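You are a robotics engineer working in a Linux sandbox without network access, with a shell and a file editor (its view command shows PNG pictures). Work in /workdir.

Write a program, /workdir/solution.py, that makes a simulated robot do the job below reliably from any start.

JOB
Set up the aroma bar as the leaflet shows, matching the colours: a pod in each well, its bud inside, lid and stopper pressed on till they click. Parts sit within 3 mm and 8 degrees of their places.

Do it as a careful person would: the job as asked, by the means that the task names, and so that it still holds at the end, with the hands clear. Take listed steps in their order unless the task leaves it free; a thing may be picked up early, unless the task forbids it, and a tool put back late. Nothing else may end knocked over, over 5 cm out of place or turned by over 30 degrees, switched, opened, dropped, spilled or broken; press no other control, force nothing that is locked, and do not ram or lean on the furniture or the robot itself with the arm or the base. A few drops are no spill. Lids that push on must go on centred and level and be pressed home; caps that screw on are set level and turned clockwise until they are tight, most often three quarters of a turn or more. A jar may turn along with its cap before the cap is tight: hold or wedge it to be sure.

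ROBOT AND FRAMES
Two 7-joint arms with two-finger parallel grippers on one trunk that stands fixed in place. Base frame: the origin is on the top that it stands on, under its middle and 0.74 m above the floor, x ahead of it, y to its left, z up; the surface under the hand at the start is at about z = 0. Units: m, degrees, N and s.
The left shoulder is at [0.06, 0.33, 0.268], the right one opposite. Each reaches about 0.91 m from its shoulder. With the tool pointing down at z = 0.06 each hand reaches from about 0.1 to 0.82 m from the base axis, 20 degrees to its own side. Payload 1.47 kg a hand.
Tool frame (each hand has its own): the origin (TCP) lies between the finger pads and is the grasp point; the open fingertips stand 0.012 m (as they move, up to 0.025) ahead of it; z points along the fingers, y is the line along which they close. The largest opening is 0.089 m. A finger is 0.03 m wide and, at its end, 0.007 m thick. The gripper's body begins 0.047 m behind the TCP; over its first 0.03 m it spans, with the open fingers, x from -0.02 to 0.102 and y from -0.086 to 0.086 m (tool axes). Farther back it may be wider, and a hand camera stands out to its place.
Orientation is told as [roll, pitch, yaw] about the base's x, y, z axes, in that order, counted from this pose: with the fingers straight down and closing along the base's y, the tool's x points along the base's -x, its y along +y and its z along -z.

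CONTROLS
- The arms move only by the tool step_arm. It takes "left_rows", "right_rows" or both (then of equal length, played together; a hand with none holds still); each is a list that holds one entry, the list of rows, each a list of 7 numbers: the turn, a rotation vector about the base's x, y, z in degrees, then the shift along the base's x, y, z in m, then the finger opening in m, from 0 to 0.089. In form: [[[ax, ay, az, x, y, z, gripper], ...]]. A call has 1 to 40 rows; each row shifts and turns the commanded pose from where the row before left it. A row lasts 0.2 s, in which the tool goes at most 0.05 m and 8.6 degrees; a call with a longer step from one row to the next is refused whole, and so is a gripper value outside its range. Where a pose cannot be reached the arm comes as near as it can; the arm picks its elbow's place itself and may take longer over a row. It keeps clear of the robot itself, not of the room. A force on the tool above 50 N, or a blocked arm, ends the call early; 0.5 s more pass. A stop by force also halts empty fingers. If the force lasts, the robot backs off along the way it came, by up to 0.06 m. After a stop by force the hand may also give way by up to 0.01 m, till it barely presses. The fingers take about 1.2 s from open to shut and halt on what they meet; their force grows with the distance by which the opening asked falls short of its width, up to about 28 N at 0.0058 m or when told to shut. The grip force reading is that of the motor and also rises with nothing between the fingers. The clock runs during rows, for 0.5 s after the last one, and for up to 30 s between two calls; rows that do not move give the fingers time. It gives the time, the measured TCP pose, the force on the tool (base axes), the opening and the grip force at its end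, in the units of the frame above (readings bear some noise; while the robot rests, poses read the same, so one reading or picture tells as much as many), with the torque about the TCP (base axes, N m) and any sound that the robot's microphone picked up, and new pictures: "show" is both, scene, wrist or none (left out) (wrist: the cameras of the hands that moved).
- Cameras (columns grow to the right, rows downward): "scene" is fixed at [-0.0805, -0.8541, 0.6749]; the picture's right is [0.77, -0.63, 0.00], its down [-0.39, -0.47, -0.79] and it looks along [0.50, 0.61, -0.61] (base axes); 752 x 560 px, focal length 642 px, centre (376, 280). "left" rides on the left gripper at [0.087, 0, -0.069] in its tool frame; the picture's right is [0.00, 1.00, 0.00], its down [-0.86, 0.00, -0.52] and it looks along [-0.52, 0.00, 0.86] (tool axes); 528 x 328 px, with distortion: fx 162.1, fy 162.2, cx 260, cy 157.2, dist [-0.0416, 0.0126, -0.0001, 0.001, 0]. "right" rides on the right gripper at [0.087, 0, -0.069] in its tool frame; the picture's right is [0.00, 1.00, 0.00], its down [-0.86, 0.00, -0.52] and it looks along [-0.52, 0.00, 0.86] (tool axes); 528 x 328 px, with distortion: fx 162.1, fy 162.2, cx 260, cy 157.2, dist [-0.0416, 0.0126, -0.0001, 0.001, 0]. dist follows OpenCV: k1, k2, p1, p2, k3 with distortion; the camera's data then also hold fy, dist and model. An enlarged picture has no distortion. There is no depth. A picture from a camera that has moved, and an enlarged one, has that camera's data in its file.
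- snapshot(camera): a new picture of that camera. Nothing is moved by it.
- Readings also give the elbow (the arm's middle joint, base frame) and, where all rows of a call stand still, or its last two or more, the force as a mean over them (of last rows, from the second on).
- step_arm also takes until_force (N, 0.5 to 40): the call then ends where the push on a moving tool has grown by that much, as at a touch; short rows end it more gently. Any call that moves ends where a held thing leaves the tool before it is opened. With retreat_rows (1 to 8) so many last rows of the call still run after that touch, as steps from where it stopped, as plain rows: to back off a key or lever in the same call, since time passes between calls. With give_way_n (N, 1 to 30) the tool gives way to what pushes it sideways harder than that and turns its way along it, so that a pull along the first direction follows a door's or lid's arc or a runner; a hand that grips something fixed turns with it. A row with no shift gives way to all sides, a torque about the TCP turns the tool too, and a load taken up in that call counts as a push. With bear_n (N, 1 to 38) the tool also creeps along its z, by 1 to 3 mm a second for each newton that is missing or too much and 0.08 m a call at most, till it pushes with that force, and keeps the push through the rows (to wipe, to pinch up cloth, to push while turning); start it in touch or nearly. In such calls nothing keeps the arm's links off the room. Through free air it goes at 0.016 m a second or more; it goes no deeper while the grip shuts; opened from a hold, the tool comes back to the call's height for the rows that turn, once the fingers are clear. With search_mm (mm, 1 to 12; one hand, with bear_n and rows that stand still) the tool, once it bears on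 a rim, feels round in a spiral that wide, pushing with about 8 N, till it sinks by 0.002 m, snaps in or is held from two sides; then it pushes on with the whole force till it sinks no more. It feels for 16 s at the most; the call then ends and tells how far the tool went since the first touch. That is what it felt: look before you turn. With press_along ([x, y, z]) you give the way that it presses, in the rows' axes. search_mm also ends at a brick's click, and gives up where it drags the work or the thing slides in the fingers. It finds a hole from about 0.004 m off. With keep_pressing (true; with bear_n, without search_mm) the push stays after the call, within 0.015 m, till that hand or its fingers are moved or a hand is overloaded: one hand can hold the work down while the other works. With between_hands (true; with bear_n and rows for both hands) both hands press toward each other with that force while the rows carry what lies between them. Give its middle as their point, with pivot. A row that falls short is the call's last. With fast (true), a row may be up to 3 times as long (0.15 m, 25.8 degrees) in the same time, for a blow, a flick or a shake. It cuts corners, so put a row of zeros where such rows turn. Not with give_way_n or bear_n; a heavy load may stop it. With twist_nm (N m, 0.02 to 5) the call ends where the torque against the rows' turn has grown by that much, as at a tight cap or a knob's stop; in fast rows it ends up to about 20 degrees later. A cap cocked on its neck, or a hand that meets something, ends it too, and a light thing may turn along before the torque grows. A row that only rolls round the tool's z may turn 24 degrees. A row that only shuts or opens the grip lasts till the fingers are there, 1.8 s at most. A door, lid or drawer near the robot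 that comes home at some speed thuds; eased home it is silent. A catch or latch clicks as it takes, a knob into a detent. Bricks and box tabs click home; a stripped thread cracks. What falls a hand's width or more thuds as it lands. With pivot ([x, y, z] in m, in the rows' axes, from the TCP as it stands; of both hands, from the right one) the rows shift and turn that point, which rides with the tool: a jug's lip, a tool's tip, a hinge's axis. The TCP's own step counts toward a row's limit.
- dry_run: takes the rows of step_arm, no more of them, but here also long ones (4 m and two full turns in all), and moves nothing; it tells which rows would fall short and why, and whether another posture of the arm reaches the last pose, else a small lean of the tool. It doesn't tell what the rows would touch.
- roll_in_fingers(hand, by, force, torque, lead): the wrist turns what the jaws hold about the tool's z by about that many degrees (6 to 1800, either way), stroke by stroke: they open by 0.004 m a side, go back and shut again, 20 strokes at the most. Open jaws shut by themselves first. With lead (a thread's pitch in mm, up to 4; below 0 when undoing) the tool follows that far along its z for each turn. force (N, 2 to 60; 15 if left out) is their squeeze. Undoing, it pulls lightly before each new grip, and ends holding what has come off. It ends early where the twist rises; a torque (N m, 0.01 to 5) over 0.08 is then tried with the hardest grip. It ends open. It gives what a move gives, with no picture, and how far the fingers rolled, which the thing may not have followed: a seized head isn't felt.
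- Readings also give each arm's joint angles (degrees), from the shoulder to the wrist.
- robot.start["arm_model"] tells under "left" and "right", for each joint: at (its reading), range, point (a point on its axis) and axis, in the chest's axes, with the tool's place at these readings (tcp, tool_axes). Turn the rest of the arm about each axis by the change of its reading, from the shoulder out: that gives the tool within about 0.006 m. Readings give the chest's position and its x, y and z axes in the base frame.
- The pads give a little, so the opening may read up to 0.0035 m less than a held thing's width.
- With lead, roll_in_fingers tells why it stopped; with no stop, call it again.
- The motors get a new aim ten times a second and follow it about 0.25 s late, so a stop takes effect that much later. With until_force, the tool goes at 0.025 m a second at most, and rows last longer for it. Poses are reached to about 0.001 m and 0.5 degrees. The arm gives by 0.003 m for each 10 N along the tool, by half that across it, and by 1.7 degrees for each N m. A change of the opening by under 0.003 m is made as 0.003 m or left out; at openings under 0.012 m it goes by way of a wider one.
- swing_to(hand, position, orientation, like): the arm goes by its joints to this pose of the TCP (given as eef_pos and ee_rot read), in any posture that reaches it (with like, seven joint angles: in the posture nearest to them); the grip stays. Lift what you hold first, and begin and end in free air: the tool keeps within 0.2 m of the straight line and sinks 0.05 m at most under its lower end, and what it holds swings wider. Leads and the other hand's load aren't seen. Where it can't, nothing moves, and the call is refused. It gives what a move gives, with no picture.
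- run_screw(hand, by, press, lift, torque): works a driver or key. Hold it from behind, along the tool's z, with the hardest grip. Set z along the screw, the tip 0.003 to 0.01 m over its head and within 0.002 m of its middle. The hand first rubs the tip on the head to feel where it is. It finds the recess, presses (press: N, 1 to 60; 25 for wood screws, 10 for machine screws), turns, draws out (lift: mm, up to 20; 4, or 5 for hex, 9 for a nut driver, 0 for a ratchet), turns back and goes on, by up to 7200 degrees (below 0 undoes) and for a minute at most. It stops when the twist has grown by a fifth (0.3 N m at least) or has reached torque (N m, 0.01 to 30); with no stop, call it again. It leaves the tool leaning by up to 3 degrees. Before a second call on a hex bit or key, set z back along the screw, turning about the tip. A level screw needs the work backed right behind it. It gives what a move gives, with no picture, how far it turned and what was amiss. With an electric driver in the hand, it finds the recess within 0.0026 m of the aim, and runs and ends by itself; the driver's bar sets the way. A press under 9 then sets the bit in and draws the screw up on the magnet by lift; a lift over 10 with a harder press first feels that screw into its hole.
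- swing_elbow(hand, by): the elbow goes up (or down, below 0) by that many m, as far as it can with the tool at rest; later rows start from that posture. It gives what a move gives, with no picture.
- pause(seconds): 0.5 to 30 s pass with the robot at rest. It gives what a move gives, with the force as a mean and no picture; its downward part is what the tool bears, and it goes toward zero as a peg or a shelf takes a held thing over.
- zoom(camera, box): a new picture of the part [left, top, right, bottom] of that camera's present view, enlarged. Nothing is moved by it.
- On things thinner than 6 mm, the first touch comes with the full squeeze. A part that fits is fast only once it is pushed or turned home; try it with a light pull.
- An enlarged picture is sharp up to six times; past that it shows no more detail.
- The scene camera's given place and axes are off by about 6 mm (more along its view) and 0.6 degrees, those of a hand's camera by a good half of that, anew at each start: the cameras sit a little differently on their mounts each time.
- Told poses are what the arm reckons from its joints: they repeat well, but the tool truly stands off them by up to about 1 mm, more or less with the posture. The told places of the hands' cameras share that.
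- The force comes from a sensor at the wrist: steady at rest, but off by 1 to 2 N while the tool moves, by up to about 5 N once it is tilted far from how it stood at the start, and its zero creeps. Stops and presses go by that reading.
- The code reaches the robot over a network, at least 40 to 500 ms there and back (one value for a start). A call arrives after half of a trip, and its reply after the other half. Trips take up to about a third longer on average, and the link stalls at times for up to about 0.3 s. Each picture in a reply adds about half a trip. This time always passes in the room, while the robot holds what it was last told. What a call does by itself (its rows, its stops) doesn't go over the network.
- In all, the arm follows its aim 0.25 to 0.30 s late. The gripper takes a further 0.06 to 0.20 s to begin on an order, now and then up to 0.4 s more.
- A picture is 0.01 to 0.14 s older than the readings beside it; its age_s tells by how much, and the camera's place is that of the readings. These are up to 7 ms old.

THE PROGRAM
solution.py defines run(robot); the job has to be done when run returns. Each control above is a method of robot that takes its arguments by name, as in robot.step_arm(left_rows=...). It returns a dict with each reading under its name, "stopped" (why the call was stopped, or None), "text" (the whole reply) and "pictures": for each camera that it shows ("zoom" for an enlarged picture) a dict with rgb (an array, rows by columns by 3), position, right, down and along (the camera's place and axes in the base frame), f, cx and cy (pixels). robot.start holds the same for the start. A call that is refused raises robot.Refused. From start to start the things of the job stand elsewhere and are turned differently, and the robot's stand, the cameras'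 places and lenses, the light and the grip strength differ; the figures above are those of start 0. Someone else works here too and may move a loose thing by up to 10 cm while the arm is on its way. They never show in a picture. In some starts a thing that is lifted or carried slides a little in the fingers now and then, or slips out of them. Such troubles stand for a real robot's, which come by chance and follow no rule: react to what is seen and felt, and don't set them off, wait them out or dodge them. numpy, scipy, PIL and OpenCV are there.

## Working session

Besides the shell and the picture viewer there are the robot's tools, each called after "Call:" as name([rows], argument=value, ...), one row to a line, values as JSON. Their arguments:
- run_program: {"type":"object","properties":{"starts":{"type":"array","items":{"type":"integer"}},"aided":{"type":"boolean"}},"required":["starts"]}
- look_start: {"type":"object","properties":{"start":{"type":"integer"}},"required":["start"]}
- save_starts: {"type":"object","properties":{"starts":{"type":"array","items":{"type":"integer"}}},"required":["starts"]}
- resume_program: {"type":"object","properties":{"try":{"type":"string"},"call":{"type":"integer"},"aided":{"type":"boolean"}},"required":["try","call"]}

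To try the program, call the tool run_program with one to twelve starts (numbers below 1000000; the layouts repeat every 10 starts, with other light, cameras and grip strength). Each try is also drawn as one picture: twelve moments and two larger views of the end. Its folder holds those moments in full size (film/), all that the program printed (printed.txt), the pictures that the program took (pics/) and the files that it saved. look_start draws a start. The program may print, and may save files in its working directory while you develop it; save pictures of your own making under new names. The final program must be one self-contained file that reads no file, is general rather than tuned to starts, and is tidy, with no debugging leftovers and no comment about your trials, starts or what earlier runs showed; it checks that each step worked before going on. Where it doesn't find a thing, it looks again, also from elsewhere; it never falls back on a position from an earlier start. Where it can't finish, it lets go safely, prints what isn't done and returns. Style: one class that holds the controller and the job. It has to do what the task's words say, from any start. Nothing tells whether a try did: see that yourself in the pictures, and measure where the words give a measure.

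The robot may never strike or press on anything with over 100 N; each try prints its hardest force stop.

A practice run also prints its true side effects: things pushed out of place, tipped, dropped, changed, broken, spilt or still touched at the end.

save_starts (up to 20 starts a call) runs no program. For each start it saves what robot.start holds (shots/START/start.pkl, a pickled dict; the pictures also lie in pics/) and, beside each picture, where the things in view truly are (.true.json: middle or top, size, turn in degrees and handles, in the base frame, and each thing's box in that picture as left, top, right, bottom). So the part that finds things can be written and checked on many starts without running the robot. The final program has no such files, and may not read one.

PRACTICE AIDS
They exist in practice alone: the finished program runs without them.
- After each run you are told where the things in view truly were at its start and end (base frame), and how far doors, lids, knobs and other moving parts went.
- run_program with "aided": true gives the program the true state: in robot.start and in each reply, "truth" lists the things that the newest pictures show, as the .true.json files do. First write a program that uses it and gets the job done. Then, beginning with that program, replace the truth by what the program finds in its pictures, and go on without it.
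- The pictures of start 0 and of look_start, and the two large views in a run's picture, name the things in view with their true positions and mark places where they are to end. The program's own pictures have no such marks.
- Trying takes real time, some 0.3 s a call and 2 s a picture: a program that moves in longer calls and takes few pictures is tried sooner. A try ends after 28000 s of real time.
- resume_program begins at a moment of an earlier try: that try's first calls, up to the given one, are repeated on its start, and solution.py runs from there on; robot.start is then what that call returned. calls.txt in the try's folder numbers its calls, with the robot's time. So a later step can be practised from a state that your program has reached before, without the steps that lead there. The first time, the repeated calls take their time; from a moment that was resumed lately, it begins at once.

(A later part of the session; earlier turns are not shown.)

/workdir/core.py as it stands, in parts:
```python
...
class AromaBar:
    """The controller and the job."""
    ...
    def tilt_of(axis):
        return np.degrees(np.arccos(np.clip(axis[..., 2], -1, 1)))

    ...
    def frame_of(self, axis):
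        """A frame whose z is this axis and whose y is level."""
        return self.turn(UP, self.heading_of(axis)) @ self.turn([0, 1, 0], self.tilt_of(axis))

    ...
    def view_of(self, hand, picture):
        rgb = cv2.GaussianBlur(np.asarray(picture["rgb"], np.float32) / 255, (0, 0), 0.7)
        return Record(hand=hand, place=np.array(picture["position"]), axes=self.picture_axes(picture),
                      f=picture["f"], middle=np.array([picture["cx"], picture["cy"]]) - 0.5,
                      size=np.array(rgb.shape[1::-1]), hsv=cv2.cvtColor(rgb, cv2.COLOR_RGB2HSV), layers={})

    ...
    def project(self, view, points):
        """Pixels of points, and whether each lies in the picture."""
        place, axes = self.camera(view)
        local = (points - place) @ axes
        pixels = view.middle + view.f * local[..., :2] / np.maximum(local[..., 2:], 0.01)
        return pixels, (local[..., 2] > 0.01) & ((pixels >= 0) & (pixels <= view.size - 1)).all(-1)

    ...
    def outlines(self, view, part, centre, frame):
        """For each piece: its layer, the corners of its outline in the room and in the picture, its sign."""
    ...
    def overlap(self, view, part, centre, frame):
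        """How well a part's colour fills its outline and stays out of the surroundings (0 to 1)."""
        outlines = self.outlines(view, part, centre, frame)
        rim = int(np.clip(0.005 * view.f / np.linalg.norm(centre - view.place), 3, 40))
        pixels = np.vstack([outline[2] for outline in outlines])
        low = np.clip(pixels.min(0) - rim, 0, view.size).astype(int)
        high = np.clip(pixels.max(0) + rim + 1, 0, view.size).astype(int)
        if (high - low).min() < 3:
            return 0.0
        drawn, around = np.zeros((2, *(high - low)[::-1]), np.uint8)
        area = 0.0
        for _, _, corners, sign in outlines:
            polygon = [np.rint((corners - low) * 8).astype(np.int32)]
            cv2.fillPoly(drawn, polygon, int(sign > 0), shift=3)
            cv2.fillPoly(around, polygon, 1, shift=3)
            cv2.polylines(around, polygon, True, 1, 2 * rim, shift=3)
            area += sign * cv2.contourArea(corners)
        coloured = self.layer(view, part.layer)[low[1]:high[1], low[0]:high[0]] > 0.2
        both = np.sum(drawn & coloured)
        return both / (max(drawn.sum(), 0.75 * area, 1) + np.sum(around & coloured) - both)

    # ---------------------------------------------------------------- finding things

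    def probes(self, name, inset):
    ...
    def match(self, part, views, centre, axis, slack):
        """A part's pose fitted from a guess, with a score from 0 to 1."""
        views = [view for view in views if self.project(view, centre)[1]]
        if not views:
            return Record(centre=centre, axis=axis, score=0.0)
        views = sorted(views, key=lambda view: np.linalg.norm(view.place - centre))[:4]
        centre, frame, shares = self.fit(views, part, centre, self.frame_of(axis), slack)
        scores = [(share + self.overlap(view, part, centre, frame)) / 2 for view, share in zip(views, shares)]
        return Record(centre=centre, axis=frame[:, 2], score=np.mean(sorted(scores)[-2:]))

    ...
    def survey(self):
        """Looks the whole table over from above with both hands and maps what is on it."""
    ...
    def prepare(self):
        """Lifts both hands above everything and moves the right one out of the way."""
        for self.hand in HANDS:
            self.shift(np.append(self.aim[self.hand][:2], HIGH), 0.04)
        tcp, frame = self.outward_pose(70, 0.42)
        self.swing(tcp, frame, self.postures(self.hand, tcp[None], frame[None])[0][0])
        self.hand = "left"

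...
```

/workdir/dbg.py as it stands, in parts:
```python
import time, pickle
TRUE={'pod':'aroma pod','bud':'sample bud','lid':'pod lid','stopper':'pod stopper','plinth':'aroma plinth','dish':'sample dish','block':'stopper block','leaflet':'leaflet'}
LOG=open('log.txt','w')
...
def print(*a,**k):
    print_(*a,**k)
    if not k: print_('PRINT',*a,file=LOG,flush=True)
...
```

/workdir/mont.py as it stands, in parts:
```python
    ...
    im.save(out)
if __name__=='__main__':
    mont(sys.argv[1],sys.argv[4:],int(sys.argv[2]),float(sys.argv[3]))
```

View /workdir/runs/014_start9/film.png

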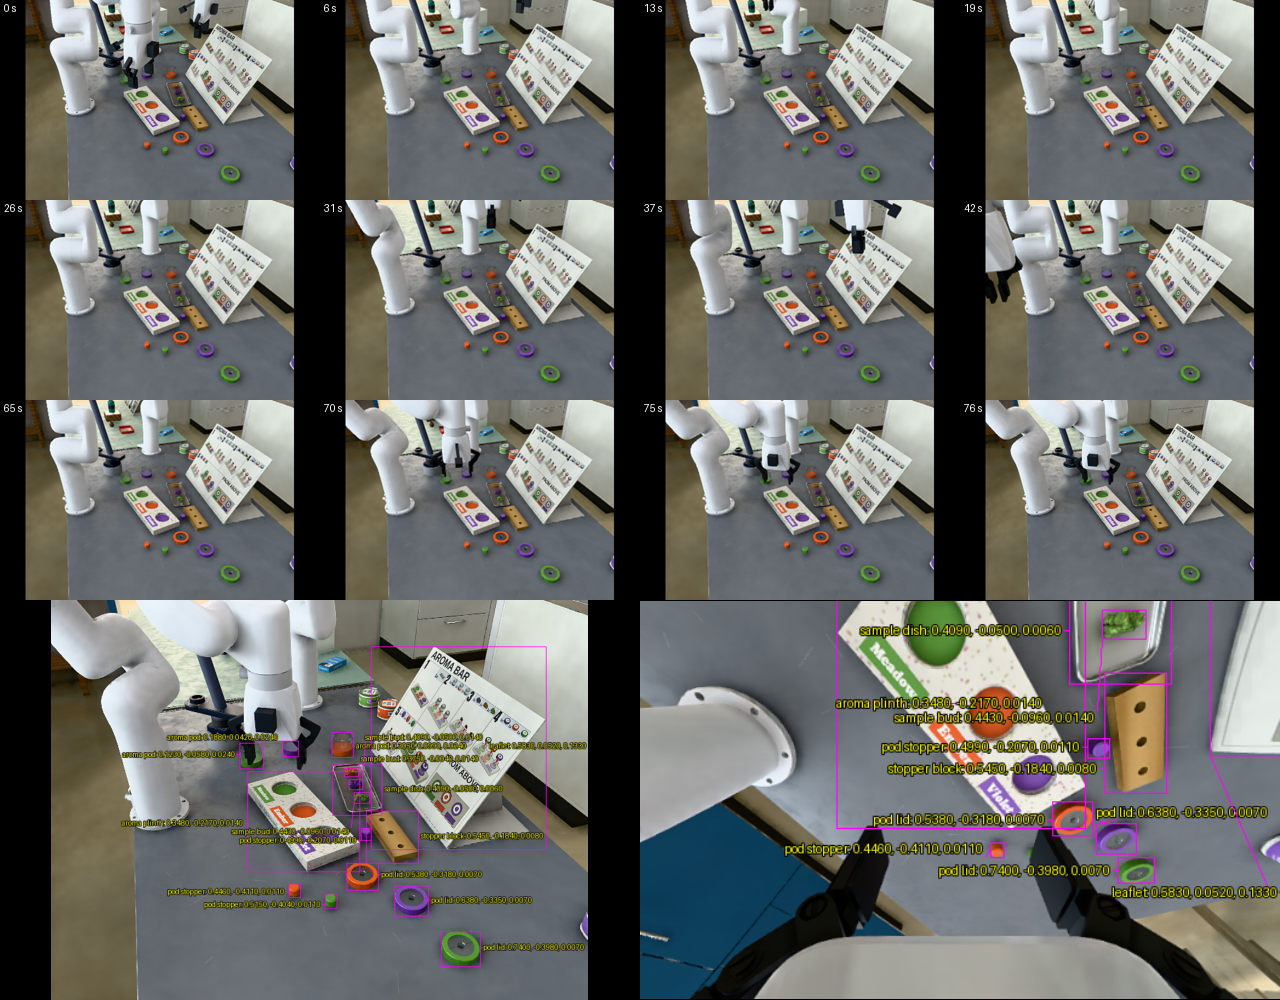

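```bash
cd /workdir && cat > off.py <<'E'
import pickle, sys, re, numpy as np, cv2, importlib, time
import core
from core import *
TRUE={'pod':'aroma pod','bud':'sample bud','lid':'pod lid','stopper':'pod stopper','plinth':'aroma plinth','dish':'sample dish','block':'stopper block','leaflet':'leaflet'}
def mm(v): return np.round(np.asarray(v)*1000,1).tolist()
class R:
    class Refused(Exception): pass
    def __init__(s,n): s.start=pickle.load(open(f'shots/{n%10 if n>59 else n}/start.pkl','rb'))
def load(run):
    import glob
    if isinstance(run,int): run=glob.glob(f'runs/{run:03d}_*')[0].split('/')[-1]
    n=int(re.search(r'start(\d+)',run).group(1))
    job=AromaBar(R(n)); pics=pickle.load(open(f'runs/{run}/pics.pkl','rb'))
    for p in pics:
        p['pic']['rgb']=cv2.imdecode(p['pic']['rgb'],1)
    return job,pics
def view(job,p): return job.view_of(p['hand'],p['pic'])
def truths(pics):
    d={}
    for p in pics:
        for t in p['truth'] or []: d[(t['name'],tuple(t['centre']))]=t
    return list(d.values())
def near(tr,kind,c):
    t=[x for x in tr if x['name']==TRUE[kind]]
    return min(t,key=lambda x:np.linalg.norm(np.array(x['centre'])[:2]-c[:2])) if t else None
def sheet(ims,out,cols=3,scale=1):
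    ims=[cv2.resize(i,None,fx=scale,fy=scale,interpolation=cv2.INTER_AREA if scale<1 else cv2.INTER_CUBIC) for i in ims]
    h=max(i.shape[0] for i in ims);w=max(i.shape[1] for i in ims);rows=-(-len(ims)//cols)
    S=np.zeros((rows*h,cols*w,3),np.uint8)
    for k,i in enumerate(ims): S[k//cols*h:k//cols*h+i.shape[0],k%cols*w:k%cols*w+i.shape[1]]=i
    cv2.imwrite(out,S[...,::-1])
def draw(job,v,im,part,pose,col=(255,255,0)):
    for _,_,px,_ in job.outlines(v,part,pose.centre,job.frame_of(pose.axis)):
        cv2.polylines(im,[np.rint(px*8).astype(np.int32)],True,col,1,cv2.LINE_AA,3)
def label(im,t):
    cv2.putText(im,t,(3,16),0,0.55,(0,0,0),3);cv2.putText(im,t,(3,16),0,0.55,(255,255,0),1);return im
if __name__=='__main__':
    job,pics=load(int(sys.argv[1]))
    if len(sys.argv)==2:
        for k,p in enumerate(pics): print(p['n'],p['hand'],p['tag'],end='; ')
    else:
        a,b=int(sys.argv[2]),int(sys.argv[3])
        sel=[p for p in pics if a<=p['n']<=b and (len(sys.argv)<7 or sys.argv[6] in str(p['tag']))]
        sheet([label(p['pic']['rgb'].copy(),f"{p['n']} {p['tag'][-1:]}") for p in sel],'v/o.png',int(sys.argv[4]),float(sys.argv[5]))
E
python3 off.py 14 0 33 3 0.6; python3 -c "
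from off import *
j,p=load(14);print(p[0]['pic']['rgb'].shape,p[0]['pic']['f'])"
```

```text
(328, 528, 3) 235.0
```

View /workdir/v/o.png

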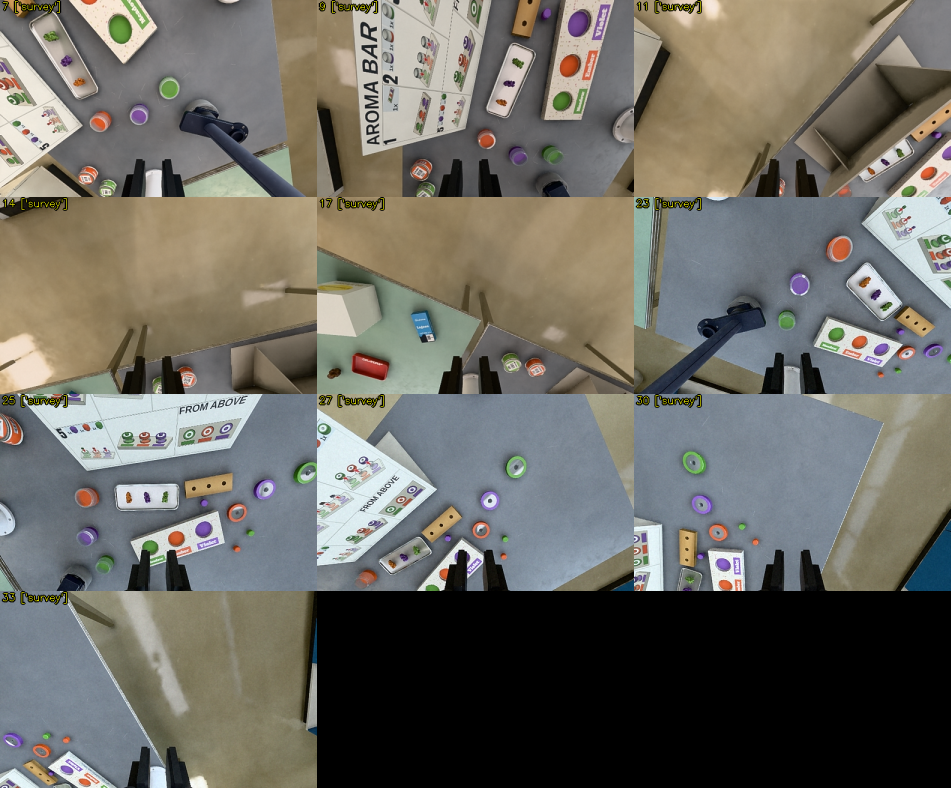

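```bash
cd /workdir && cat core.py dbg.py > solution.py && cat >> solution.py <<'E'
class T(Dbg):
    def map_table(s,views): pass
    def run(s):
        s.prepare();s.survey()
JOB=T
E
```

```text
(no output)
```

Call:
run_program(starts=[0,1,2,43,34,15,6,7,48], aided=true)

```text
start 0: the program ran to its end; ended at 49 s after 33 calls; force stops 0; side effects: none; picture: runs/015_start0/film.png
truly, at the start (base frame, m): aroma plinth middle [0.259, -0.128, 0.014], turned -50.0 degrees; sample bud middle [0.463, -0.154, 0.014], turned -7.0 degrees; aroma pod middle [0.579, 0.163, 0.024], turned 42.0 degrees; sample bud middle [0.457, -0.04, 0.014], turned 5.0 degrees; aroma pod middle [0.483, 0.161, 0.024], turned 82.0 degrees; sample bud middle [0.46, -0.097, 0.014], turned 17.0 degrees; pod lid middle [0.259, -0.542, 0.007], turned 14.0 degrees; pod stopper middle [0.28, -0.424, 0.011], turned 68.0 degrees; pod lid middle [0.322, -0.348, 0.007], turned 71.0 degrees; pod stopper middle [0.483, -0.553, 0.011], turned 145.0 degrees; pod lid middle [0.449, -0.453, 0.007], turned -104.0 degrees; pod stopper middle [0.446, -0.234, 0.011], turned 177.0 degrees; stopper block middle [0.455, -0.315, 0.008], turned -90.0 degrees; leaflet middle [0.641, -0.158, 0.133], turned -93.0 degrees; sample dish middle [0.459, -0.097, 0.006], turned -87.0 degrees; flower tin middle [0.69, 0.21, 0.023], turned -118.0 degrees
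truly, at the end (base frame, m): aroma plinth middle [0.259, -0.128, 0.014], turned -50.0 degrees; sample bud middle [0.463, -0.154, 0.014], turned -7.0 degrees; aroma pod middle [0.579, 0.163, 0.024], turned 42.0 degrees; sample bud middle [0.457, -0.04, 0.014], turned 5.0 degrees; aroma pod middle [0.483, 0.161, 0.024], turned 82.0 degrees; sample bud middle [0.46, -0.097, 0.014], turned 17.0 degrees; pod lid middle [0.259, -0.542, 0.007], turned 14.0 degrees; pod stopper middle [0.28, -0.424, 0.011], turned 68.0 degrees; pod lid middle [0.322, -0.348, 0.007], turned 71.0 degrees; pod stopper middle [0.483, -0.553, 0.011], turned 145.0 degrees; pod lid middle [0.449, -0.453, 0.007], turned -104.0 degrees; pod stopper middle [0.446, -0.234, 0.011], turned 177.0 degrees; scrap tray middle [0.4, 0.81, 0.011], turned -90.0 degrees

start 1: the program ran to its end; ended at 50 s after 34 calls; force stops 0; side effects: none; picture: runs/015_start1/film.png
truly, at the start (base frame, m): aroma plinth middle [0.269, 0.285, 0.014], turned 42.0 degrees; aroma pod middle [0.729, 0.257, 0.024], turned -127.0 degrees; sample bud middle [0.444, 0.147, 0.014], turned -55.0 degrees; aroma pod middle [0.665, 0.399, 0.024], turned -102.0 degrees; sample bud middle [0.525, 0.227, 0.014], turned -43.0 degrees; aroma pod middle [0.438, 0.281, 0.024], turned -45.0 degrees; sample bud middle [0.485, 0.187, 0.014], turned -31.0 degrees; pod lid middle [0.194, 0.043, 0.007], turned -59.0 degrees; pod stopper middle [0.328, 0.127, 0.011], turned 152.0 degrees; pod lid middle [0.069, -0.116, 0.007], turned 71.0 degrees; pod stopper middle [0.122, 0.141, 0.011], turned 10.0 degrees; pod lid middle [0.193, -0.167, 0.007], turned 165.0 degrees; pod stopper middle [0.235, 0.107, 0.011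], turned 66.0 degrees; leaflet middle [0.563, 0.004, 0.133], turned -136.0 degrees; stopper block middle [0.311, 0.021, 0.008], turned -135.0 degrees; sample dish middle [0.484, 0.187, 0.006], turned -135.0 degrees
truly, at the end (base frame, m): aroma plinth middle [0.269, 0.285, 0.014], turned 42.0 degrees; aroma pod middle [0.729, 0.257, 0.024], turned -127.0 degrees; sample bud middle [0.444, 0.147, 0.014], turned -55.0 degrees; aroma pod middle [0.665, 0.399, 0.024], turned -102.0 degrees; sample bud middle [0.525, 0.227, 0.014], turned -43.0 degrees; aroma pod middle [0.438, 0.281, 0.024], turned -45.0 degrees; sample bud middle [0.485, 0.187, 0.014], turned -31.0 degrees; pod lid middle [0.194, 0.043, 0.007], turned -59.0 degrees; pod stopper middle [0.328, 0.127, 0.011], turned 152.0 degrees; pod lid middle [0.069, -0.116, 0.007], turned 71.0 degrees; pod stopper middle [0.122, 0.141, 0.011], turned 10.0 degrees; pod lid middle [0.193, -0.167, 0.007], turned 165.0 degrees; pod stopper middle [0.235, 0.107, 0.011], turned 66.0 degrees

start 2: the program ran to its end; ended at 43 s after 33 calls; force stops 0; side effects: none; picture: runs/015_start2/film.png
truly, at the start (base frame, m): aroma plinth middle [0.284, -0.254, 0.014], turned 102.0 degrees; aroma pod middle [0.092, -0.146, 0.024], turned -145.0 degrees; sample bud middle [0.421, -0.075, 0.014], turned 42.0 degrees; aroma pod middle [0.293, 0.17, 0.024], turned -67.0 degrees; sample bud middle [0.331, -0.004, 0.014], turned 54.0 degrees; aroma pod middle [0.179, 0.088, 0.024], turned 101.0 degrees; sample bud middle [0.376, -0.04, 0.014], turned 66.0 degrees; pod lid middle [0.666, -0.517, 0.007], turned 82.0 degrees; pod stopper middle [0.466, -0.382, 0.011], turned -137.0 degrees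; pod lid middle [0.594, -0.357, 0.007], turned 140.0 degrees; pod stopper middle [0.551, -0.286, 0.011], turned 112.0 degrees; pod lid middle [0.779, -0.249, 0.007], turned 17.0 degrees; pod stopper middle [0.607, -0.165, 0.011], turned 2.0 degrees; leaflet middle [0.601, 0.033, 0.133], turned -45.0 degrees; sample dish middle [0.376, -0.04, 0.006], turned -38.0 degrees; stopper block middle [0.545, -0.184, 0.008], turned -45.0 degrees
truly, at the end (base frame, m): aroma plinth middle [0.284, -0.254, 0.014], turned 102.0 degrees; aroma pod middle [0.092, -0.146, 0.024], turned -145.0 degrees; sample bud middle [0.421, -0.075, 0.014], turned 42.0 degrees; aroma pod middle [0.293, 0.17, 0.024], turned -67.0 degrees; sample bud middle [0.331, -0.004, 0.014], turned 54.0 degrees; aroma pod middle [0.179, 0.088, 0.024], turned 101.0 degrees; sample bud middle [0.376, -0.04, 0.014], turned 66.0 degrees; pod lid middle [0.666, -0.517, 0.007], turned 82.0 degrees; pod stopper middle [0.466, -0.382, 0.011], turned -137.0 degrees; pod lid middle [0.594, -0.357, 0.007], turned 140.0 degrees; pod stopper middle [0.551, -0.286, 0.011], turned 112.0 degrees; pod lid middle [0.779, -0.249, 0.007], turned 17.0 degrees; pod stopper middle [0.607, -0.165, 0.011], turned 2.0 degrees; vape box middle [0.007, 0.658, 0.011], turned -11.0 degrees

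start 43: the program ran to its end; ended at 50 s after 33 calls; force stops 0; side effects: none; picture: runs/015_start43/film.png
truly, at the start (base frame, m): aroma plinth middle [0.248, -0.205, 0.014], turned 75.0 degrees; sample bud middle [0.378, -0.021, 0.014], turned 31.0 degrees; aroma pod middle [0.09, 0.105, 0.024], turned 149.0 degrees; sample bud middle [0.304, 0.065, 0.014], turned 43.0 degrees; aroma pod middle [0.336, 0.215, 0.024], turned -77.0 degrees; sample bud middle [0.341, 0.022, 0.014], turned 55.0 degrees; pod lid middle [0.566, -0.501, 0.007], turned -120.0 degrees; pod stopper middle [0.757, -0.366, 0.011], turned 103.0 degrees; pod lid middle [0.766, -0.186, 0.007], turned -140.0 degrees; pod stopper middle [0.431, -0.077, 0.011], turned 165.0 degrees; pod lid middle [0.416, -0.366, 0.007], turned -153.0 degrees; pod stopper middle [0.564, -0.401, 0.011], turned 29.0 degrees; leaflet middle [0.593, 0.042, 0.133], turned -45.0 degrees; sample dish middle [0.34, 0.021, 0.006], turned -49.0 degrees; stopper block middle [0.545, -0.184, 0.008], turned -45.0 degrees
truly, at the end (base frame, m): aroma plinth middle [0.248, -0.205, 0.014], turned 75.0 degrees; aroma pod middle [0.189, -0.001, 0.024], turned 105.0 degrees; sample bud middle [0.378, -0.021, 0.014], turned 31.0 degrees; aroma pod middle [0.09, 0.105, 0.024], turned 149.0 degrees; sample bud middle [0.304, 0.065, 0.014], turned 43.0 degrees; aroma pod middle [0.336, 0.215, 0.024], turned -77.0 degrees; sample bud middle [0.341, 0.022, 0.014], turned 55.0 degrees; pod lid middle [0.566, -0.501, 0.007], turned -120.0 degrees; pod stopper middle [0.757, -0.366, 0.011], turned 103.0 degrees; pod lid middle [0.766, -0.186, 0.007], turned -140.0 degrees; pod stopper middle [0.431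, -0.077, 0.011], turned 165.0 degrees; pod lid middle [0.416, -0.366, 0.007], turned -153.0 degrees; pod stopper middle [0.564, -0.401, 0.011], turned 29.0 degrees

start 34: the program ran to its end; ended at 44 s after 33 calls; force stops 0; side effects: none; picture: runs/015_start34/film.png
truly, at the start (base frame, m): aroma plinth middle [0.307, -0.314, 0.014], turned 28.0 degrees; sample bud middle [0.404, -0.075, 0.014], turned 28.0 degrees; aroma pod middle [0.188, -0.194, 0.024], turned 175.0 degrees; sample bud middle [0.333, 0.015, 0.014], turned 40.0 degrees; aroma pod middle [0.28, 0.126, 0.024], turned -60.0 degrees; sample bud middle [0.369, -0.03, 0.014], turned 52.0 degrees; pod lid middle [0.72, -0.304, 0.007], turned -152.0 degrees; pod stopper middle [0.461, -0.192, 0.011], turned -30.0 degrees; pod lid middle [0.492, -0.369, 0.007], turned -45.0 degrees; pod stopper middle [0.522, -0.248, 0.011], turned -173.0 degrees; pod lid middle [0.627, -0.387, 0.007], turned -24.0 degrees; pod stopper middle [0.562, -0.358, 0.011], turned -73.0 degrees; leaflet middle [0.596, 0.024, 0.133], turned -49.0 degrees; sample dish middle [0.368, -0.03, 0.006], turned -52.0 degrees; stopper block middle [0.545, -0.184, 0.008], turned -45.0 degrees
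truly, at the end (base frame, m): aroma plinth middle [0.307, -0.314, 0.014], turned 28.0 degrees; aroma pod middle [0.194, -0.02, 0.024], turned 56.0 degrees; sample bud middle [0.404, -0.075, 0.014], turned 28.0 degrees; aroma pod middle [0.188, -0.194, 0.024], turned 175.0 degrees; sample bud middle [0.333, 0.015, 0.014], turned 40.0 degrees; aroma pod middle [0.28, 0.126, 0.024], turned -60.0 degrees; sample bud middle [0.369, -0.03, 0.014], turned 52.0 degrees; pod lid middle [0.72, -0.304, 0.007], turned -152.0 degrees; pod stopper middle [0.461, -0.192, 0.011], turned -30.0 degrees; pod lid middle [0.492, -0.369, 0.007], turned -45.0 degrees; pod stopper middle [0.522, -0.248, 0.011], turned -173.0 degrees; pod lid middle [0.627, -0.387, 0.007], turned -24.0 degrees; pod stopper middle [0.562, -0.358, 0.011], turned -73.0 degrees

start 15: the program ran to its end; ended at 41 s after 33 calls; force stops 0; side effects: none; picture: runs/015_start15/film.png
truly, at the start (base frame, m): aroma plinth middle [0.295, 0.126, 0.014], turned -139.0 degrees; aroma pod middle [0.482, 0.363, 0.024], turned -97.0 degrees; sample bud middle [0.426, 0.03, 0.014], turned -53.0 degrees; aroma pod middle [0.702, 0.239, 0.024], turned -129.0 degrees; sample bud middle [0.503, 0.114, 0.014], turned -41.0 degrees; aroma pod middle [0.593, 0.248, 0.024], turned -38.0 degrees; sample bud middle [0.465, 0.072, 0.014], turned -29.0 degrees; pod stopper middle [0.166, 0.144, 0.011], turned -117.0 degrees; pod lid middle [0.151, -0.107, 0.007], turned 44.0 degrees; pod stopper middle [0.178, -0.022, 0.011], turned -157.0 degrees; pod lid middle [0.225, -0.214, 0.007], turned -40.0 degrees; pod stopper middle [0.168, -0.181, 0.011], turned 72.0 degrees; leaflet middle [0.575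, -0.057, 0.133], turned -133.0 degrees; stopper block middle [0.311, -0.049, 0.008], turned -135.0 degrees; sample dish middle [0.464, 0.072, 0.006], turned -133.0 degrees; flower tin middle [0.233, -0.445, 0.023], turned -103.0 degrees
truly, at the end (base frame, m): aroma plinth middle [0.295, 0.126, 0.014], turned -139.0 degrees; aroma pod middle [0.482, 0.363, 0.024], turned -97.0 degrees; sample bud middle [0.426, 0.03, 0.014], turned -53.0 degrees; aroma pod middle [0.702, 0.239, 0.024], turned -129.0 degrees; sample bud middle [0.503, 0.114, 0.014], turned -41.0 degrees; aroma pod middle [0.593, 0.248, 0.024], turned -38.0 degrees; sample bud middle [0.465, 0.072, 0.014], turned -29.0 degrees; pod stopper middle [0.166, 0.144, 0.011], turned -117.0 degrees; pod lid middle [0.151, -0.107, 0.007], turned 44.0 degrees; pod stopper middle [0.178, -0.022, 0.011], turned -157.0 degrees; pod lid middle [0.225, -0.214, 0.007], turned -40.0 degrees; pod stopper middle [0.168, -0.181, 0.011], turned 72.0 degrees

start 6: the program ran to its end; ended at 47 s after 32 calls; force stops 0; side effects: none; picture: runs/015_start6/film.png
truly, at the start (base frame, m): aroma plinth middle [0.334, -0.322, 0.014], turned 100.0 degrees; aroma pod middle [0.076, -0.086, 0.024], turned 78.0 degrees; sample bud middle [0.362, -0.036, 0.014], turned 47.0 degrees; aroma pod middle [0.217, 0.134, 0.024], turned -174.0 degrees; sample bud middle [0.267, 0.027, 0.014], turned 59.0 degrees; aroma pod middle [0.208, -0.137, 0.024], turned -71.0 degrees; sample bud middle [0.314, -0.005, 0.014], turned 71.0 degrees; pod lid middle [0.613, -0.447, 0.007], turned 33.0 degrees; pod stopper middle [0.475, -0.457, 0.011], turned 41.0 degrees; pod lid middle [0.753, -0.338, 0.007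], turned -113.0 degrees; pod stopper middle [0.468, -0.068, 0.011], turned -2.0 degrees; pod lid middle [0.648, -0.247, 0.007], turned 42.0 degrees; pod stopper middle [0.531, -0.249, 0.011], turned 35.0 degrees; sample dish middle [0.314, -0.005, 0.006], turned -33.0 degrees; leaflet middle [0.6, 0.029, 0.133], turned -47.0 degrees; stopper block middle [0.545, -0.184, 0.008], turned -45.0 degrees
truly, at the end (base frame, m): aroma plinth middle [0.334, -0.322, 0.014], turned 100.0 degrees; aroma pod middle [0.076, -0.086, 0.024], turned 78.0 degrees; sample bud middle [0.362, -0.036, 0.014], turned 47.0 degrees; aroma pod middle [0.217, 0.134, 0.024], turned -174.0 degrees; sample bud middle [0.267, 0.027, 0.014], turned 59.0 degrees; aroma pod middle [0.208, -0.137, 0.024], turned -71.0 degrees; sample bud middle [0.314, -0.005, 0.014], turned 71.0 degrees; pod lid middle [0.613, -0.447, 0.007], turned 33.0 degrees; pod stopper middle [0.475, -0.457, 0.011], turned 41.0 degrees; pod lid middle [0.753, -0.338, 0.007], turned -113.0 degrees; pod stopper middle [0.468, -0.068, 0.011], turned -2.0 degrees; pod lid middle [0.648, -0.247, 0.007], turned 42.0 degrees; pod stopper middle [0.531, -0.249, 0.011], turned 35.0 degrees; vape box middle [0.007, 0.658, 0.011], turned -11.0 degrees

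start 7: the program ran to its end; ended at 52 s after 34 calls; force stops 0; side effects: none; picture: runs/015_start7/film.png
truly, at the start (base frame, m): aroma plinth middle [0.349, 0.359, 0.014], turned 51.0 degrees; aroma pod middle [0.683, 0.385, 0.024], turned -48.0 degrees; sample bud middle [0.397, 0.141, 0.014], turned -52.0 degrees; aroma pod middle [0.505, 0.329, 0.024], turned -147.0 degrees; sample bud middle [0.474, 0.225, 0.014], turned -40.0 degrees; aroma pod middle [0.567, 0.507, 0.024], turned -54.0 degrees; sample bud middle [0.436, 0.183, 0.014], turned -28.0 degrees; pod lid middle [0.091, 0.114, 0.007], turned -177.0 degrees; pod stopper middle [0.386, 0.04, 0.011], turned -125.0 degrees; pod lid middle [0.24, -0.155, 0.007], turned 44.0 degrees; pod stopper middle [0.243, 0.175, 0.011], turned 131.0 degrees; pod lid middle [0.354, -0.094, 0.007], turned -96.0 degrees; pod stopper middle [0.394, 0.256, 0.011], turned -81.0 degrees; leaflet middle [0.593, 0.062, 0.133], turned -133.0 degrees; sample dish middle [0.435, 0.184, 0.006], turned -132.0 degrees; stopper block middle [0.311, 0.021, 0.008], turned -135.0 degrees
truly, at the end (base frame, m): aroma plinth middle [0.349, 0.359, 0.014], turned 51.0 degrees; aroma pod middle [0.683, 0.385, 0.024], turned -48.0 degrees; sample bud middle [0.397, 0.141, 0.014], turned -52.0 degrees; aroma pod middle [0.505, 0.329, 0.024], turned -147.0 degrees; sample bud middle [0.474, 0.225, 0.014], turned -40.0 degrees; aroma pod middle [0.567, 0.507, 0.024], turned -54.0 degrees; sample bud middle [0.436, 0.183, 0.014], turned -28.0 degrees; pod lid middle [0.091, 0.114, 0.007], turned -177.0 degrees; pod stopper middle [0.386, 0.04, 0.011], turned -125.0 degrees; pod lid middle [0.24, -0.155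, 0.007], turned 44.0 degrees; pod stopper middle [0.243, 0.175, 0.011], turned 131.0 degrees; pod lid middle [0.354, -0.094, 0.007], turned -96.0 degrees; pod stopper middle [0.394, 0.256, 0.011], turned -81.0 degrees

start 48: the program ran to its end; ended at 51 s after 33 calls; force stops 0; side effects: none; picture: runs/015_start48/film.png
truly, at the start (base frame, m): aroma plinth middle [0.253, -0.114, 0.014], turned -54.0 degrees; aroma pod middle [0.092, 0.039, 0.024], turned -36.0 degrees; sample bud middle [0.317, 0.035, 0.014], turned 33.0 degrees; aroma pod middle [0.331, 0.277, 0.024], turned 97.0 degrees; sample bud middle [0.239, 0.118, 0.014], turned 45.0 degrees; aroma pod middle [0.097, 0.199, 0.024], turned 148.0 degrees; sample bud middle [0.278, 0.077, 0.014], turned 57.0 degrees; pod lid middle [0.536, -0.396, 0.007], turned 159.0 degrees; pod stopper middle [0.409, -0.011, 0.011], turned 71.0 degrees; pod lid middle [0.43, -0.252, 0.007], turned -35.0 degrees; pod stopper middle [0.498, -0.299, 0.011], turned -12.0 degrees; pod lid middle [0.604, -0.283, 0.007], turned 139.0 degrees; pod stopper middle [0.328, -0.393, 0.011], turned 162.0 degrees; leaflet middle [0.534, 0.062, 0.133], turned -43.0 degrees; stopper block middle [0.474, -0.113, 0.008], turned -45.0 degrees; sample dish middle [0.277, 0.076, 0.006], turned -47.0 degrees
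truly, at the end (base frame, m): aroma plinth middle [0.253, -0.114, 0.014], turned -54.0 degrees; aroma pod middle [0.092, 0.039, 0.024], turned -36.0 degrees; sample bud middle [0.317, 0.035, 0.014], turned 33.0 degrees; aroma pod middle [0.331, 0.277, 0.024], turned 97.0 degrees; sample bud middle [0.239, 0.118, 0.014], turned 45.0 degrees; aroma pod middle [0.097, 0.199, 0.024], turned 148.0 degrees; sample bud middle [0.278, 0.077, 0.014], turned 57.0 degrees; pod lid middle [0.536, -0.396, 0.007], turned 159.0 degrees; pod stopper middle [0.409, -0.011, 0.011], turned 71.0 degrees; pod lid middle [0.43, -0.252, 0.007], turned -35.0 degrees; pod stopper middle [0.498, -0.299, 0.011], turned -12.0 degrees; pod lid middle [0.604, -0.283, 0.007], turned 139.0 degrees; pod stopper middle [0.328, -0.393, 0.011], turned 162.0 degrees
```

```bash
cd /workdir && cat > t_crop.py <<'E'
from off import *
import glob
runs=sorted(r.split('/')[-1] for r in glob.glob('runs/015_*'))+['014_start9']
ims=[]
for run in runs:
    job,pics=load(run);tr=truths(pics);pics=[p for p in pics if p['tag']==['survey']]
    for kind in ('pod','lid'):
        for t in [t for t in tr if t['name']==TRUE[kind]][:3]:
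            c=np.array(t['centre']);vs=[(view(job,p),p) for p in pics]
            vs=sorted([(v,p) for v,p in vs if job.project(v,c)[1]],key=lambda x:np.linalg.norm(x[0].place-c))
            print(run,kind,len(vs),end='; ')
            for k in range(3 if kind=='pod' else 2):
                if k<len(vs):
                    v,p=vs[k];ims.append(cv2.getRectSubPix(p['pic']['rgb'],(56,56),tuple(map(float,job.project(v,c)[0]))))
                else: ims.append(np.zeros((56,56,3),np.uint8))
sheet(ims,'v/o.png',15,1.7)
E
python3 t_crop.py
```

```text
015_start0 pod 4; 015_start0 pod 6; 015_start0 pod 7; 015_start0 lid 2; 015_start0 lid 6; 015_start0 lid 5; 015_start1 pod 3; 015_start1 pod 5; 015_start1 pod 6; 015_start1 lid 4; 015_start1 lid 4; 015_start1 lid 4; 015_start15 pod 5; 015_start15 pod 4; 015_start15 pod 5; 015_start15 lid 3; 015_start15 lid 4; 015_start15 lid 6; 015_start2 pod 4; 015_start2 pod 6; 015_start2 pod 4; 015_start2 lid 4; 015_start2 lid 5; 015_start2 lid 3; 015_start34 pod 4; 015_start34 pod 4; 015_start34 pod 6; 015_start34 lid 3; 015_start34 lid 5; 015_start34 lid 5; 015_start43 pod 4; 015_start43 pod 4; 015_start43 pod 7; 015_start43 lid 5; 015_start43 lid 3; 015_start43 lid 6; 015_start48 pod 4; 015_start48 pod 6; 015_start48 pod 4; 015_start48 lid 5; 015_start48 lid 7; 015_start48 lid 5; 015_start6 pod 4; 015_start6 pod 4; 015_start6 pod 4; 015_start6 lid 5; 015_start6 lid 3; 015_start6 lid 5; 015_start7 pod 3; 015_start7 pod 5; 015_start7 pod 5; 015_start7 lid 4; 015_start7 lid 5; 015_start7 lid 6; 014_start9 pod 4; 014_start9 pod 6; 014_start9 pod 4; 014_start9 lid 3; 014_start9 lid 5; 014_start9 lid 5; 
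```

View /workdir/v/o.png

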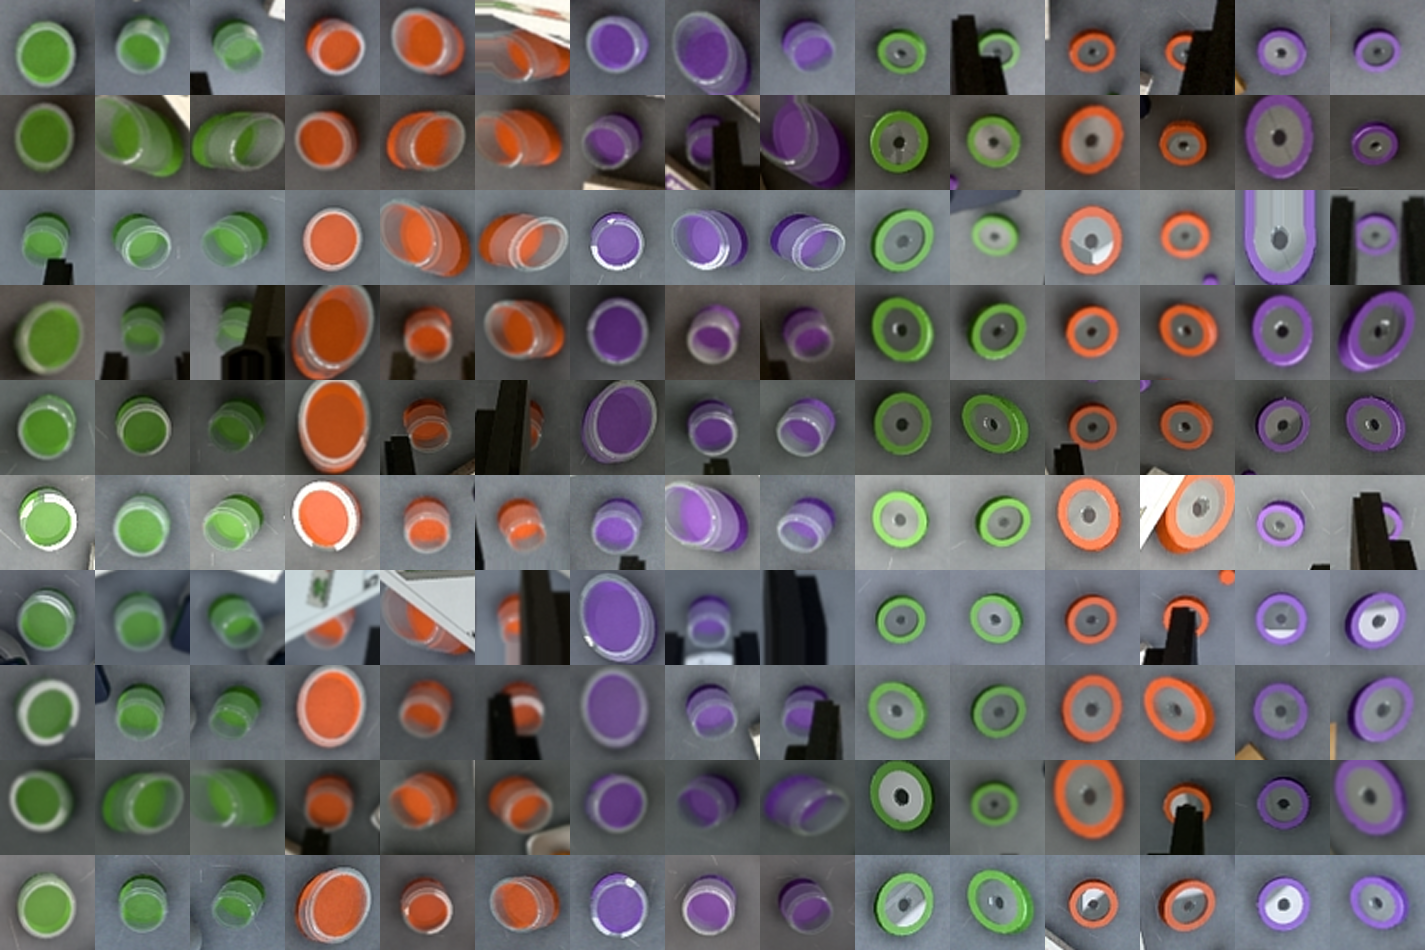

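```bash
cd /workdir && python3 - <<'E'
s=open('core.py').read()
s=s.replace('''        both = np.sum(drawn & coloured)
        return both / (max(drawn.sum(), 0.75 * area, 1) + np.sum(around & coloured) - both)
''','''        both = np.sum(drawn & coloured)
        depth = cv2.distanceTransform(drawn, cv2.DIST_L2, 3)
        core = min(1.3 * coloured[depth >= depth.max() / 2].mean(), 1)
        return core * both / (max(drawn.sum(), 0.75 * area, 1) + np.sum(around & coloured) - both)
''')
s=s.replace('''scores = [(share + self.overlap(view, part, centre, frame)) / 2 for''','''scores = [np.sqrt(share * self.overlap(view, part, centre, frame)) for''')
open('core.py','w').write(s)
E
cat > t_sv.py <<'E'
from off import *
import glob
from multiprocessing import Pool
runs=sorted(r.split('/')[-1] for r in glob.glob('runs/015_*'))+['014_start9']
if len(sys.argv)>1: runs=[r.split('/')[-1] for a in sys.argv[1:] for r in sorted(glob.glob(f'runs/{a}*'))]
def one(run):
    cv2.setNumThreads(1)
    job,pics=load(run);pics=[p for p in pics if p['tag']==['survey']];tr=truths(pics)
    views=[view(job,p) for p in pics];t=time.process_time()
    job.map_table(views);out=[f'== {run} cpu {time.process_time()-t:.0f}']
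    for k,p in job.flats.items():
        t=near(tr,k,p)
        if t: out.append(f"{k} {np.round(1000*(p[:2]-t['centre'][:2])).tolist() if k!='leaflet' else round(1000*np.linalg.norm(p[:2]-t['centre'][:2]))} {(p[2]-t['yaw']+90)%180-90:.0f};")
    out.append('\n   ')
    for part in job.parts:
        p=part.pose
        if not p: out.append(part.name+' NONE;');continue
        t=near(tr,part.kind,p.centre)
        e=np.linalg.norm(p.centre-t['centre'])*1000 if t else -1
        out.append(f"{part.kind[0]}{part.colour[0]} {e:.0f}{'!!' if e>8 else ''}/{p.score:.2f}"+('' if abs(job.tilt_of(p.axis)-part.shape.tilt)<5 else f'/T{job.tilt_of(p.axis):.0f}'))
    tins=[t for t in tr if 'tin' in t['name']]
    out.append('\n    clutter '+str([(np.round(c,2).tolist(),'tin' if any(np.linalg.norm(c[:2]-t['centre'][:2])<0.035 for t in tins) else '?') for c in job.clutter])+f' ntins {len(tins)}')
    return ' '.join(out)
if __name__=='__main__':
    with Pool(2) as P:
        for o in P.imap(one,runs): print(o)
E
export OMP_NUM_THREADS=1 OPENBLAS_NUM_THREADS=1; python3 t_sv.py
```

```text
== 015_start0 cpu 18 plinth [-3.0, -2.0] -0; leaflet 99 -1; block [-3.0, -1.0] -0; dish [-3.0, -0.0] -1; 
    pg 5/0.74 po 4/0.82 pv 4/0.67 bg 9!!/0.83/T180 bo 6/0.83 bv 6/0.79 lg 746!!/0.57/T5 lo 4/0.70/T180 lv 5/0.76/T180 sg 6/0.83 so 5/0.87 sv 6/0.74/T90 
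    clutter [([0.2, -0.06], '?'), ([0.26, -0.54], '?'), ([0.7, 0.2], 'tin'), ([0.26, -0.13], '?')] ntins 3
== 015_start1 cpu 17 plinth [-1.0, 6.0] -0; leaflet 93 -0; block [3.0, 3.0] -0; dish [1.0, 1.0] -0; 
    pg 3/0.80 po 2/0.58/T18 pv 6/0.74 bg 5/0.82 bo 6/0.77 bv 210!!/0.73/T180 lg 2/0.68/T180 lo 1/0.62/T180 lv 3/0.73/T180 sg 3/0.77/T90 so 4/0.75/T90 sv 3/0.79/T180 
    clutter [([0.89, 0.32], '?'), ([0.83, 0.24], 'tin'), ([0.23, -0.38], '?')] ntins 1
== 015_start15 cpu 17 plinth [-1.0, 2.0] -1; leaflet 98 -0; block [0.0, 2.0] 1; dish [-2.0, 1.0] -1; 
    green pod NONE; po 10!!/0.75/T6 pv 7/0.68 bg 7/0.80 bo 5/0.82 bv 330!!/0.79/T180 lg 3/0.84 lo 3/0.76 lv 4/0.71 sg 4/0.90 so 4/0.90 sv 5/0.83 
    clutter [([0.48, 0.36], '?'), ([0.38, 0.17], '?'), ([0.39, 0.15], '?'), ([0.32, 0.11], '?'), ([0.33, 0.1], '?'), ([0.23, -0.44], '?'), ([0.23, -0.33], '?')] ntins 1
== 015_start2 cpu 18 plinth [1.0, 4.0] 0; leaflet 98 0; block [-4.0, 1.0] 0; dish [-3.0, 3.0] -2; 
    pg 3/0.78 po 265!!/0.69/T90 pv 2/0.70 bg 4/0.85 bo 4/0.77 bv 5/0.79 lg 3/0.73/T180 lo 1/0.60 lv 2/0.77/T180 sg 2/0.91 so 1/0.83/T180 sv 4/0.77/T90 
    clutter [([0.26, 0.42], '?'), ([0.32, -0.28], '?'), ([0.29, 0.18], '?'), ([0.34, 0.35], 'tin')] ntins 1
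== 015_start34 cpu 18 plinth [2.0, -1.0] -0; leaflet 96 -0; block [0.0, -2.0] 0; dish [1.0, 2.0] -1; 
    pg 2/0.78 po 2/0.82 pv 1/0.65 bg 4/0.86 bo 4/0.88 bv 4/0.86 lg 3/0.79/T180 lo 2/0.66/T180 lv 3/0.84/T180 sg 3/0.77/T90 so 3/0.84/T90 sv 2/0.91 
    clutter [([0.26, 0.41], '?'), ([0.34, 0.35], 'tin'), ([0.35, -0.3], '?')] ntins 1
== 015_start43 cpu 17 plinth [-1.0, 0.0] 0; leaflet 90 0; block [0.0, 3.0] 0; 
    pg 8!!/0.63 po 8/0.76 pv 4/0.76 bg 516!!/0.85/T180 bo 6/0.83 bv 426!!/0.85/T180 lg 8!!/0.73/T174 lo 575!!/0.47/T175 lv 5/0.73 sg 6/0.85 so 4/0.87 sv 6/0.80/T7 
    clutter [([0.25, 0.41], '?'), ([0.25, -0.24], '?'), ([0.34, 0.35], 'tin'), ([0.77, -0.18], '?'), ([0.27, -0.16], '?'), ([0.27, -0.17], '?'), ([0.29, -0.08], '?'), ([0.29, -0.09], '?')] ntins 1
== 015_start48 cpu 16 plinth [-1.0, 1.0] -0; leaflet 98 1; block [-1.0, 1.0] -1; dish [3.0, 2.0] -0; 
    pg 9!!/0.50/T90 po 10!!/0.60/T90 violet pod NONE; bg 5/0.73/T180 bo 4/0.69 bv 5/0.74 lg 2/0.80 lo 2/0.74/T180 lv 3/0.77 sg 2/0.80 so 2/0.86 sv 3/0.76/T90 
    clutter [([0.21, -0.04], '?'), ([0.27, 0.43], '?'), ([0.25, -0.11], '?'), ([0.31, 0.36], '?'), ([0.1, 0.2], '?'), ([0.3, -0.17], '?')] ntins 2
== 015_start6 cpu 17 plinth [1.0, 1.0] -0; leaflet 93 1; block [-1.0, 1.0] -1; dish [4.0, 4.0] -0; 
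    pg 4/0.72 po 252!!/0.66/T90 pv 1/0.72 bg 5/0.71/T180 bo 5/0.69 bv 271!!/0.88/T180 lg 3/0.84 lo 7/0.74/T172 lv 2/0.81 sg 3/0.90 so 2/0.81 sv 1/0.94 
    clutter [([0.26, 0.41], '?'), ([0.34, 0.35], 'tin'), ([0.22, 0.14], '?'), ([0.35, -0.26], '?'), ([0.34, -0.19], '?')] ntins 1
== 015_start7 cpu 17 plinth [0.0, 5.0] -1; leaflet 93 0; block [6.0, -1.0] 1; dish [8.0, 1.0] 1; 
    pg 9!!/0.76 po 5/0.65 pv 9!!/0.76 bg 97!!/0.80/T180 bo 6/0.81 bv 74!!/0.75/T126 lg 8!!/0.84 lo 4/0.68/T180 lv 5/0.75 sg 37!!/0.90/T180 so 10!!/0.83 sv 46!!/0.82 
    clutter [([0.9, 0.32], '?'), ([0.84, 0.24], 'tin'), ([0.36, 0.39], '?'), ([0.24, -0.38], '?')] ntins 1
== 014_start9 cpu 18 plinth [-1.0, -2.0] -1; leaflet 96 0; block [-5.0, -1.0] -2; dish [-1.0, 1.0] 0; 
    pg 12!!/0.59/T15 po 3/0.69 pv 13!!/0.55/T9 bg 4/0.80 bo 4/0.74/T122 bv 5/0.75/T180 lg 3/0.87 lo 2/0.84/T180 lv 2/0.89 sg 2/0.88 so 2/0.95/T180 sv 1/0.85 
    clutter [([0.25, 0.41], '?'), ([0.35, 0.33], 'tin'), ([0.37, -0.18], '?'), ([0.37, -0.17], '?'), ([0.41, -0.33], '?')] ntins 1
```

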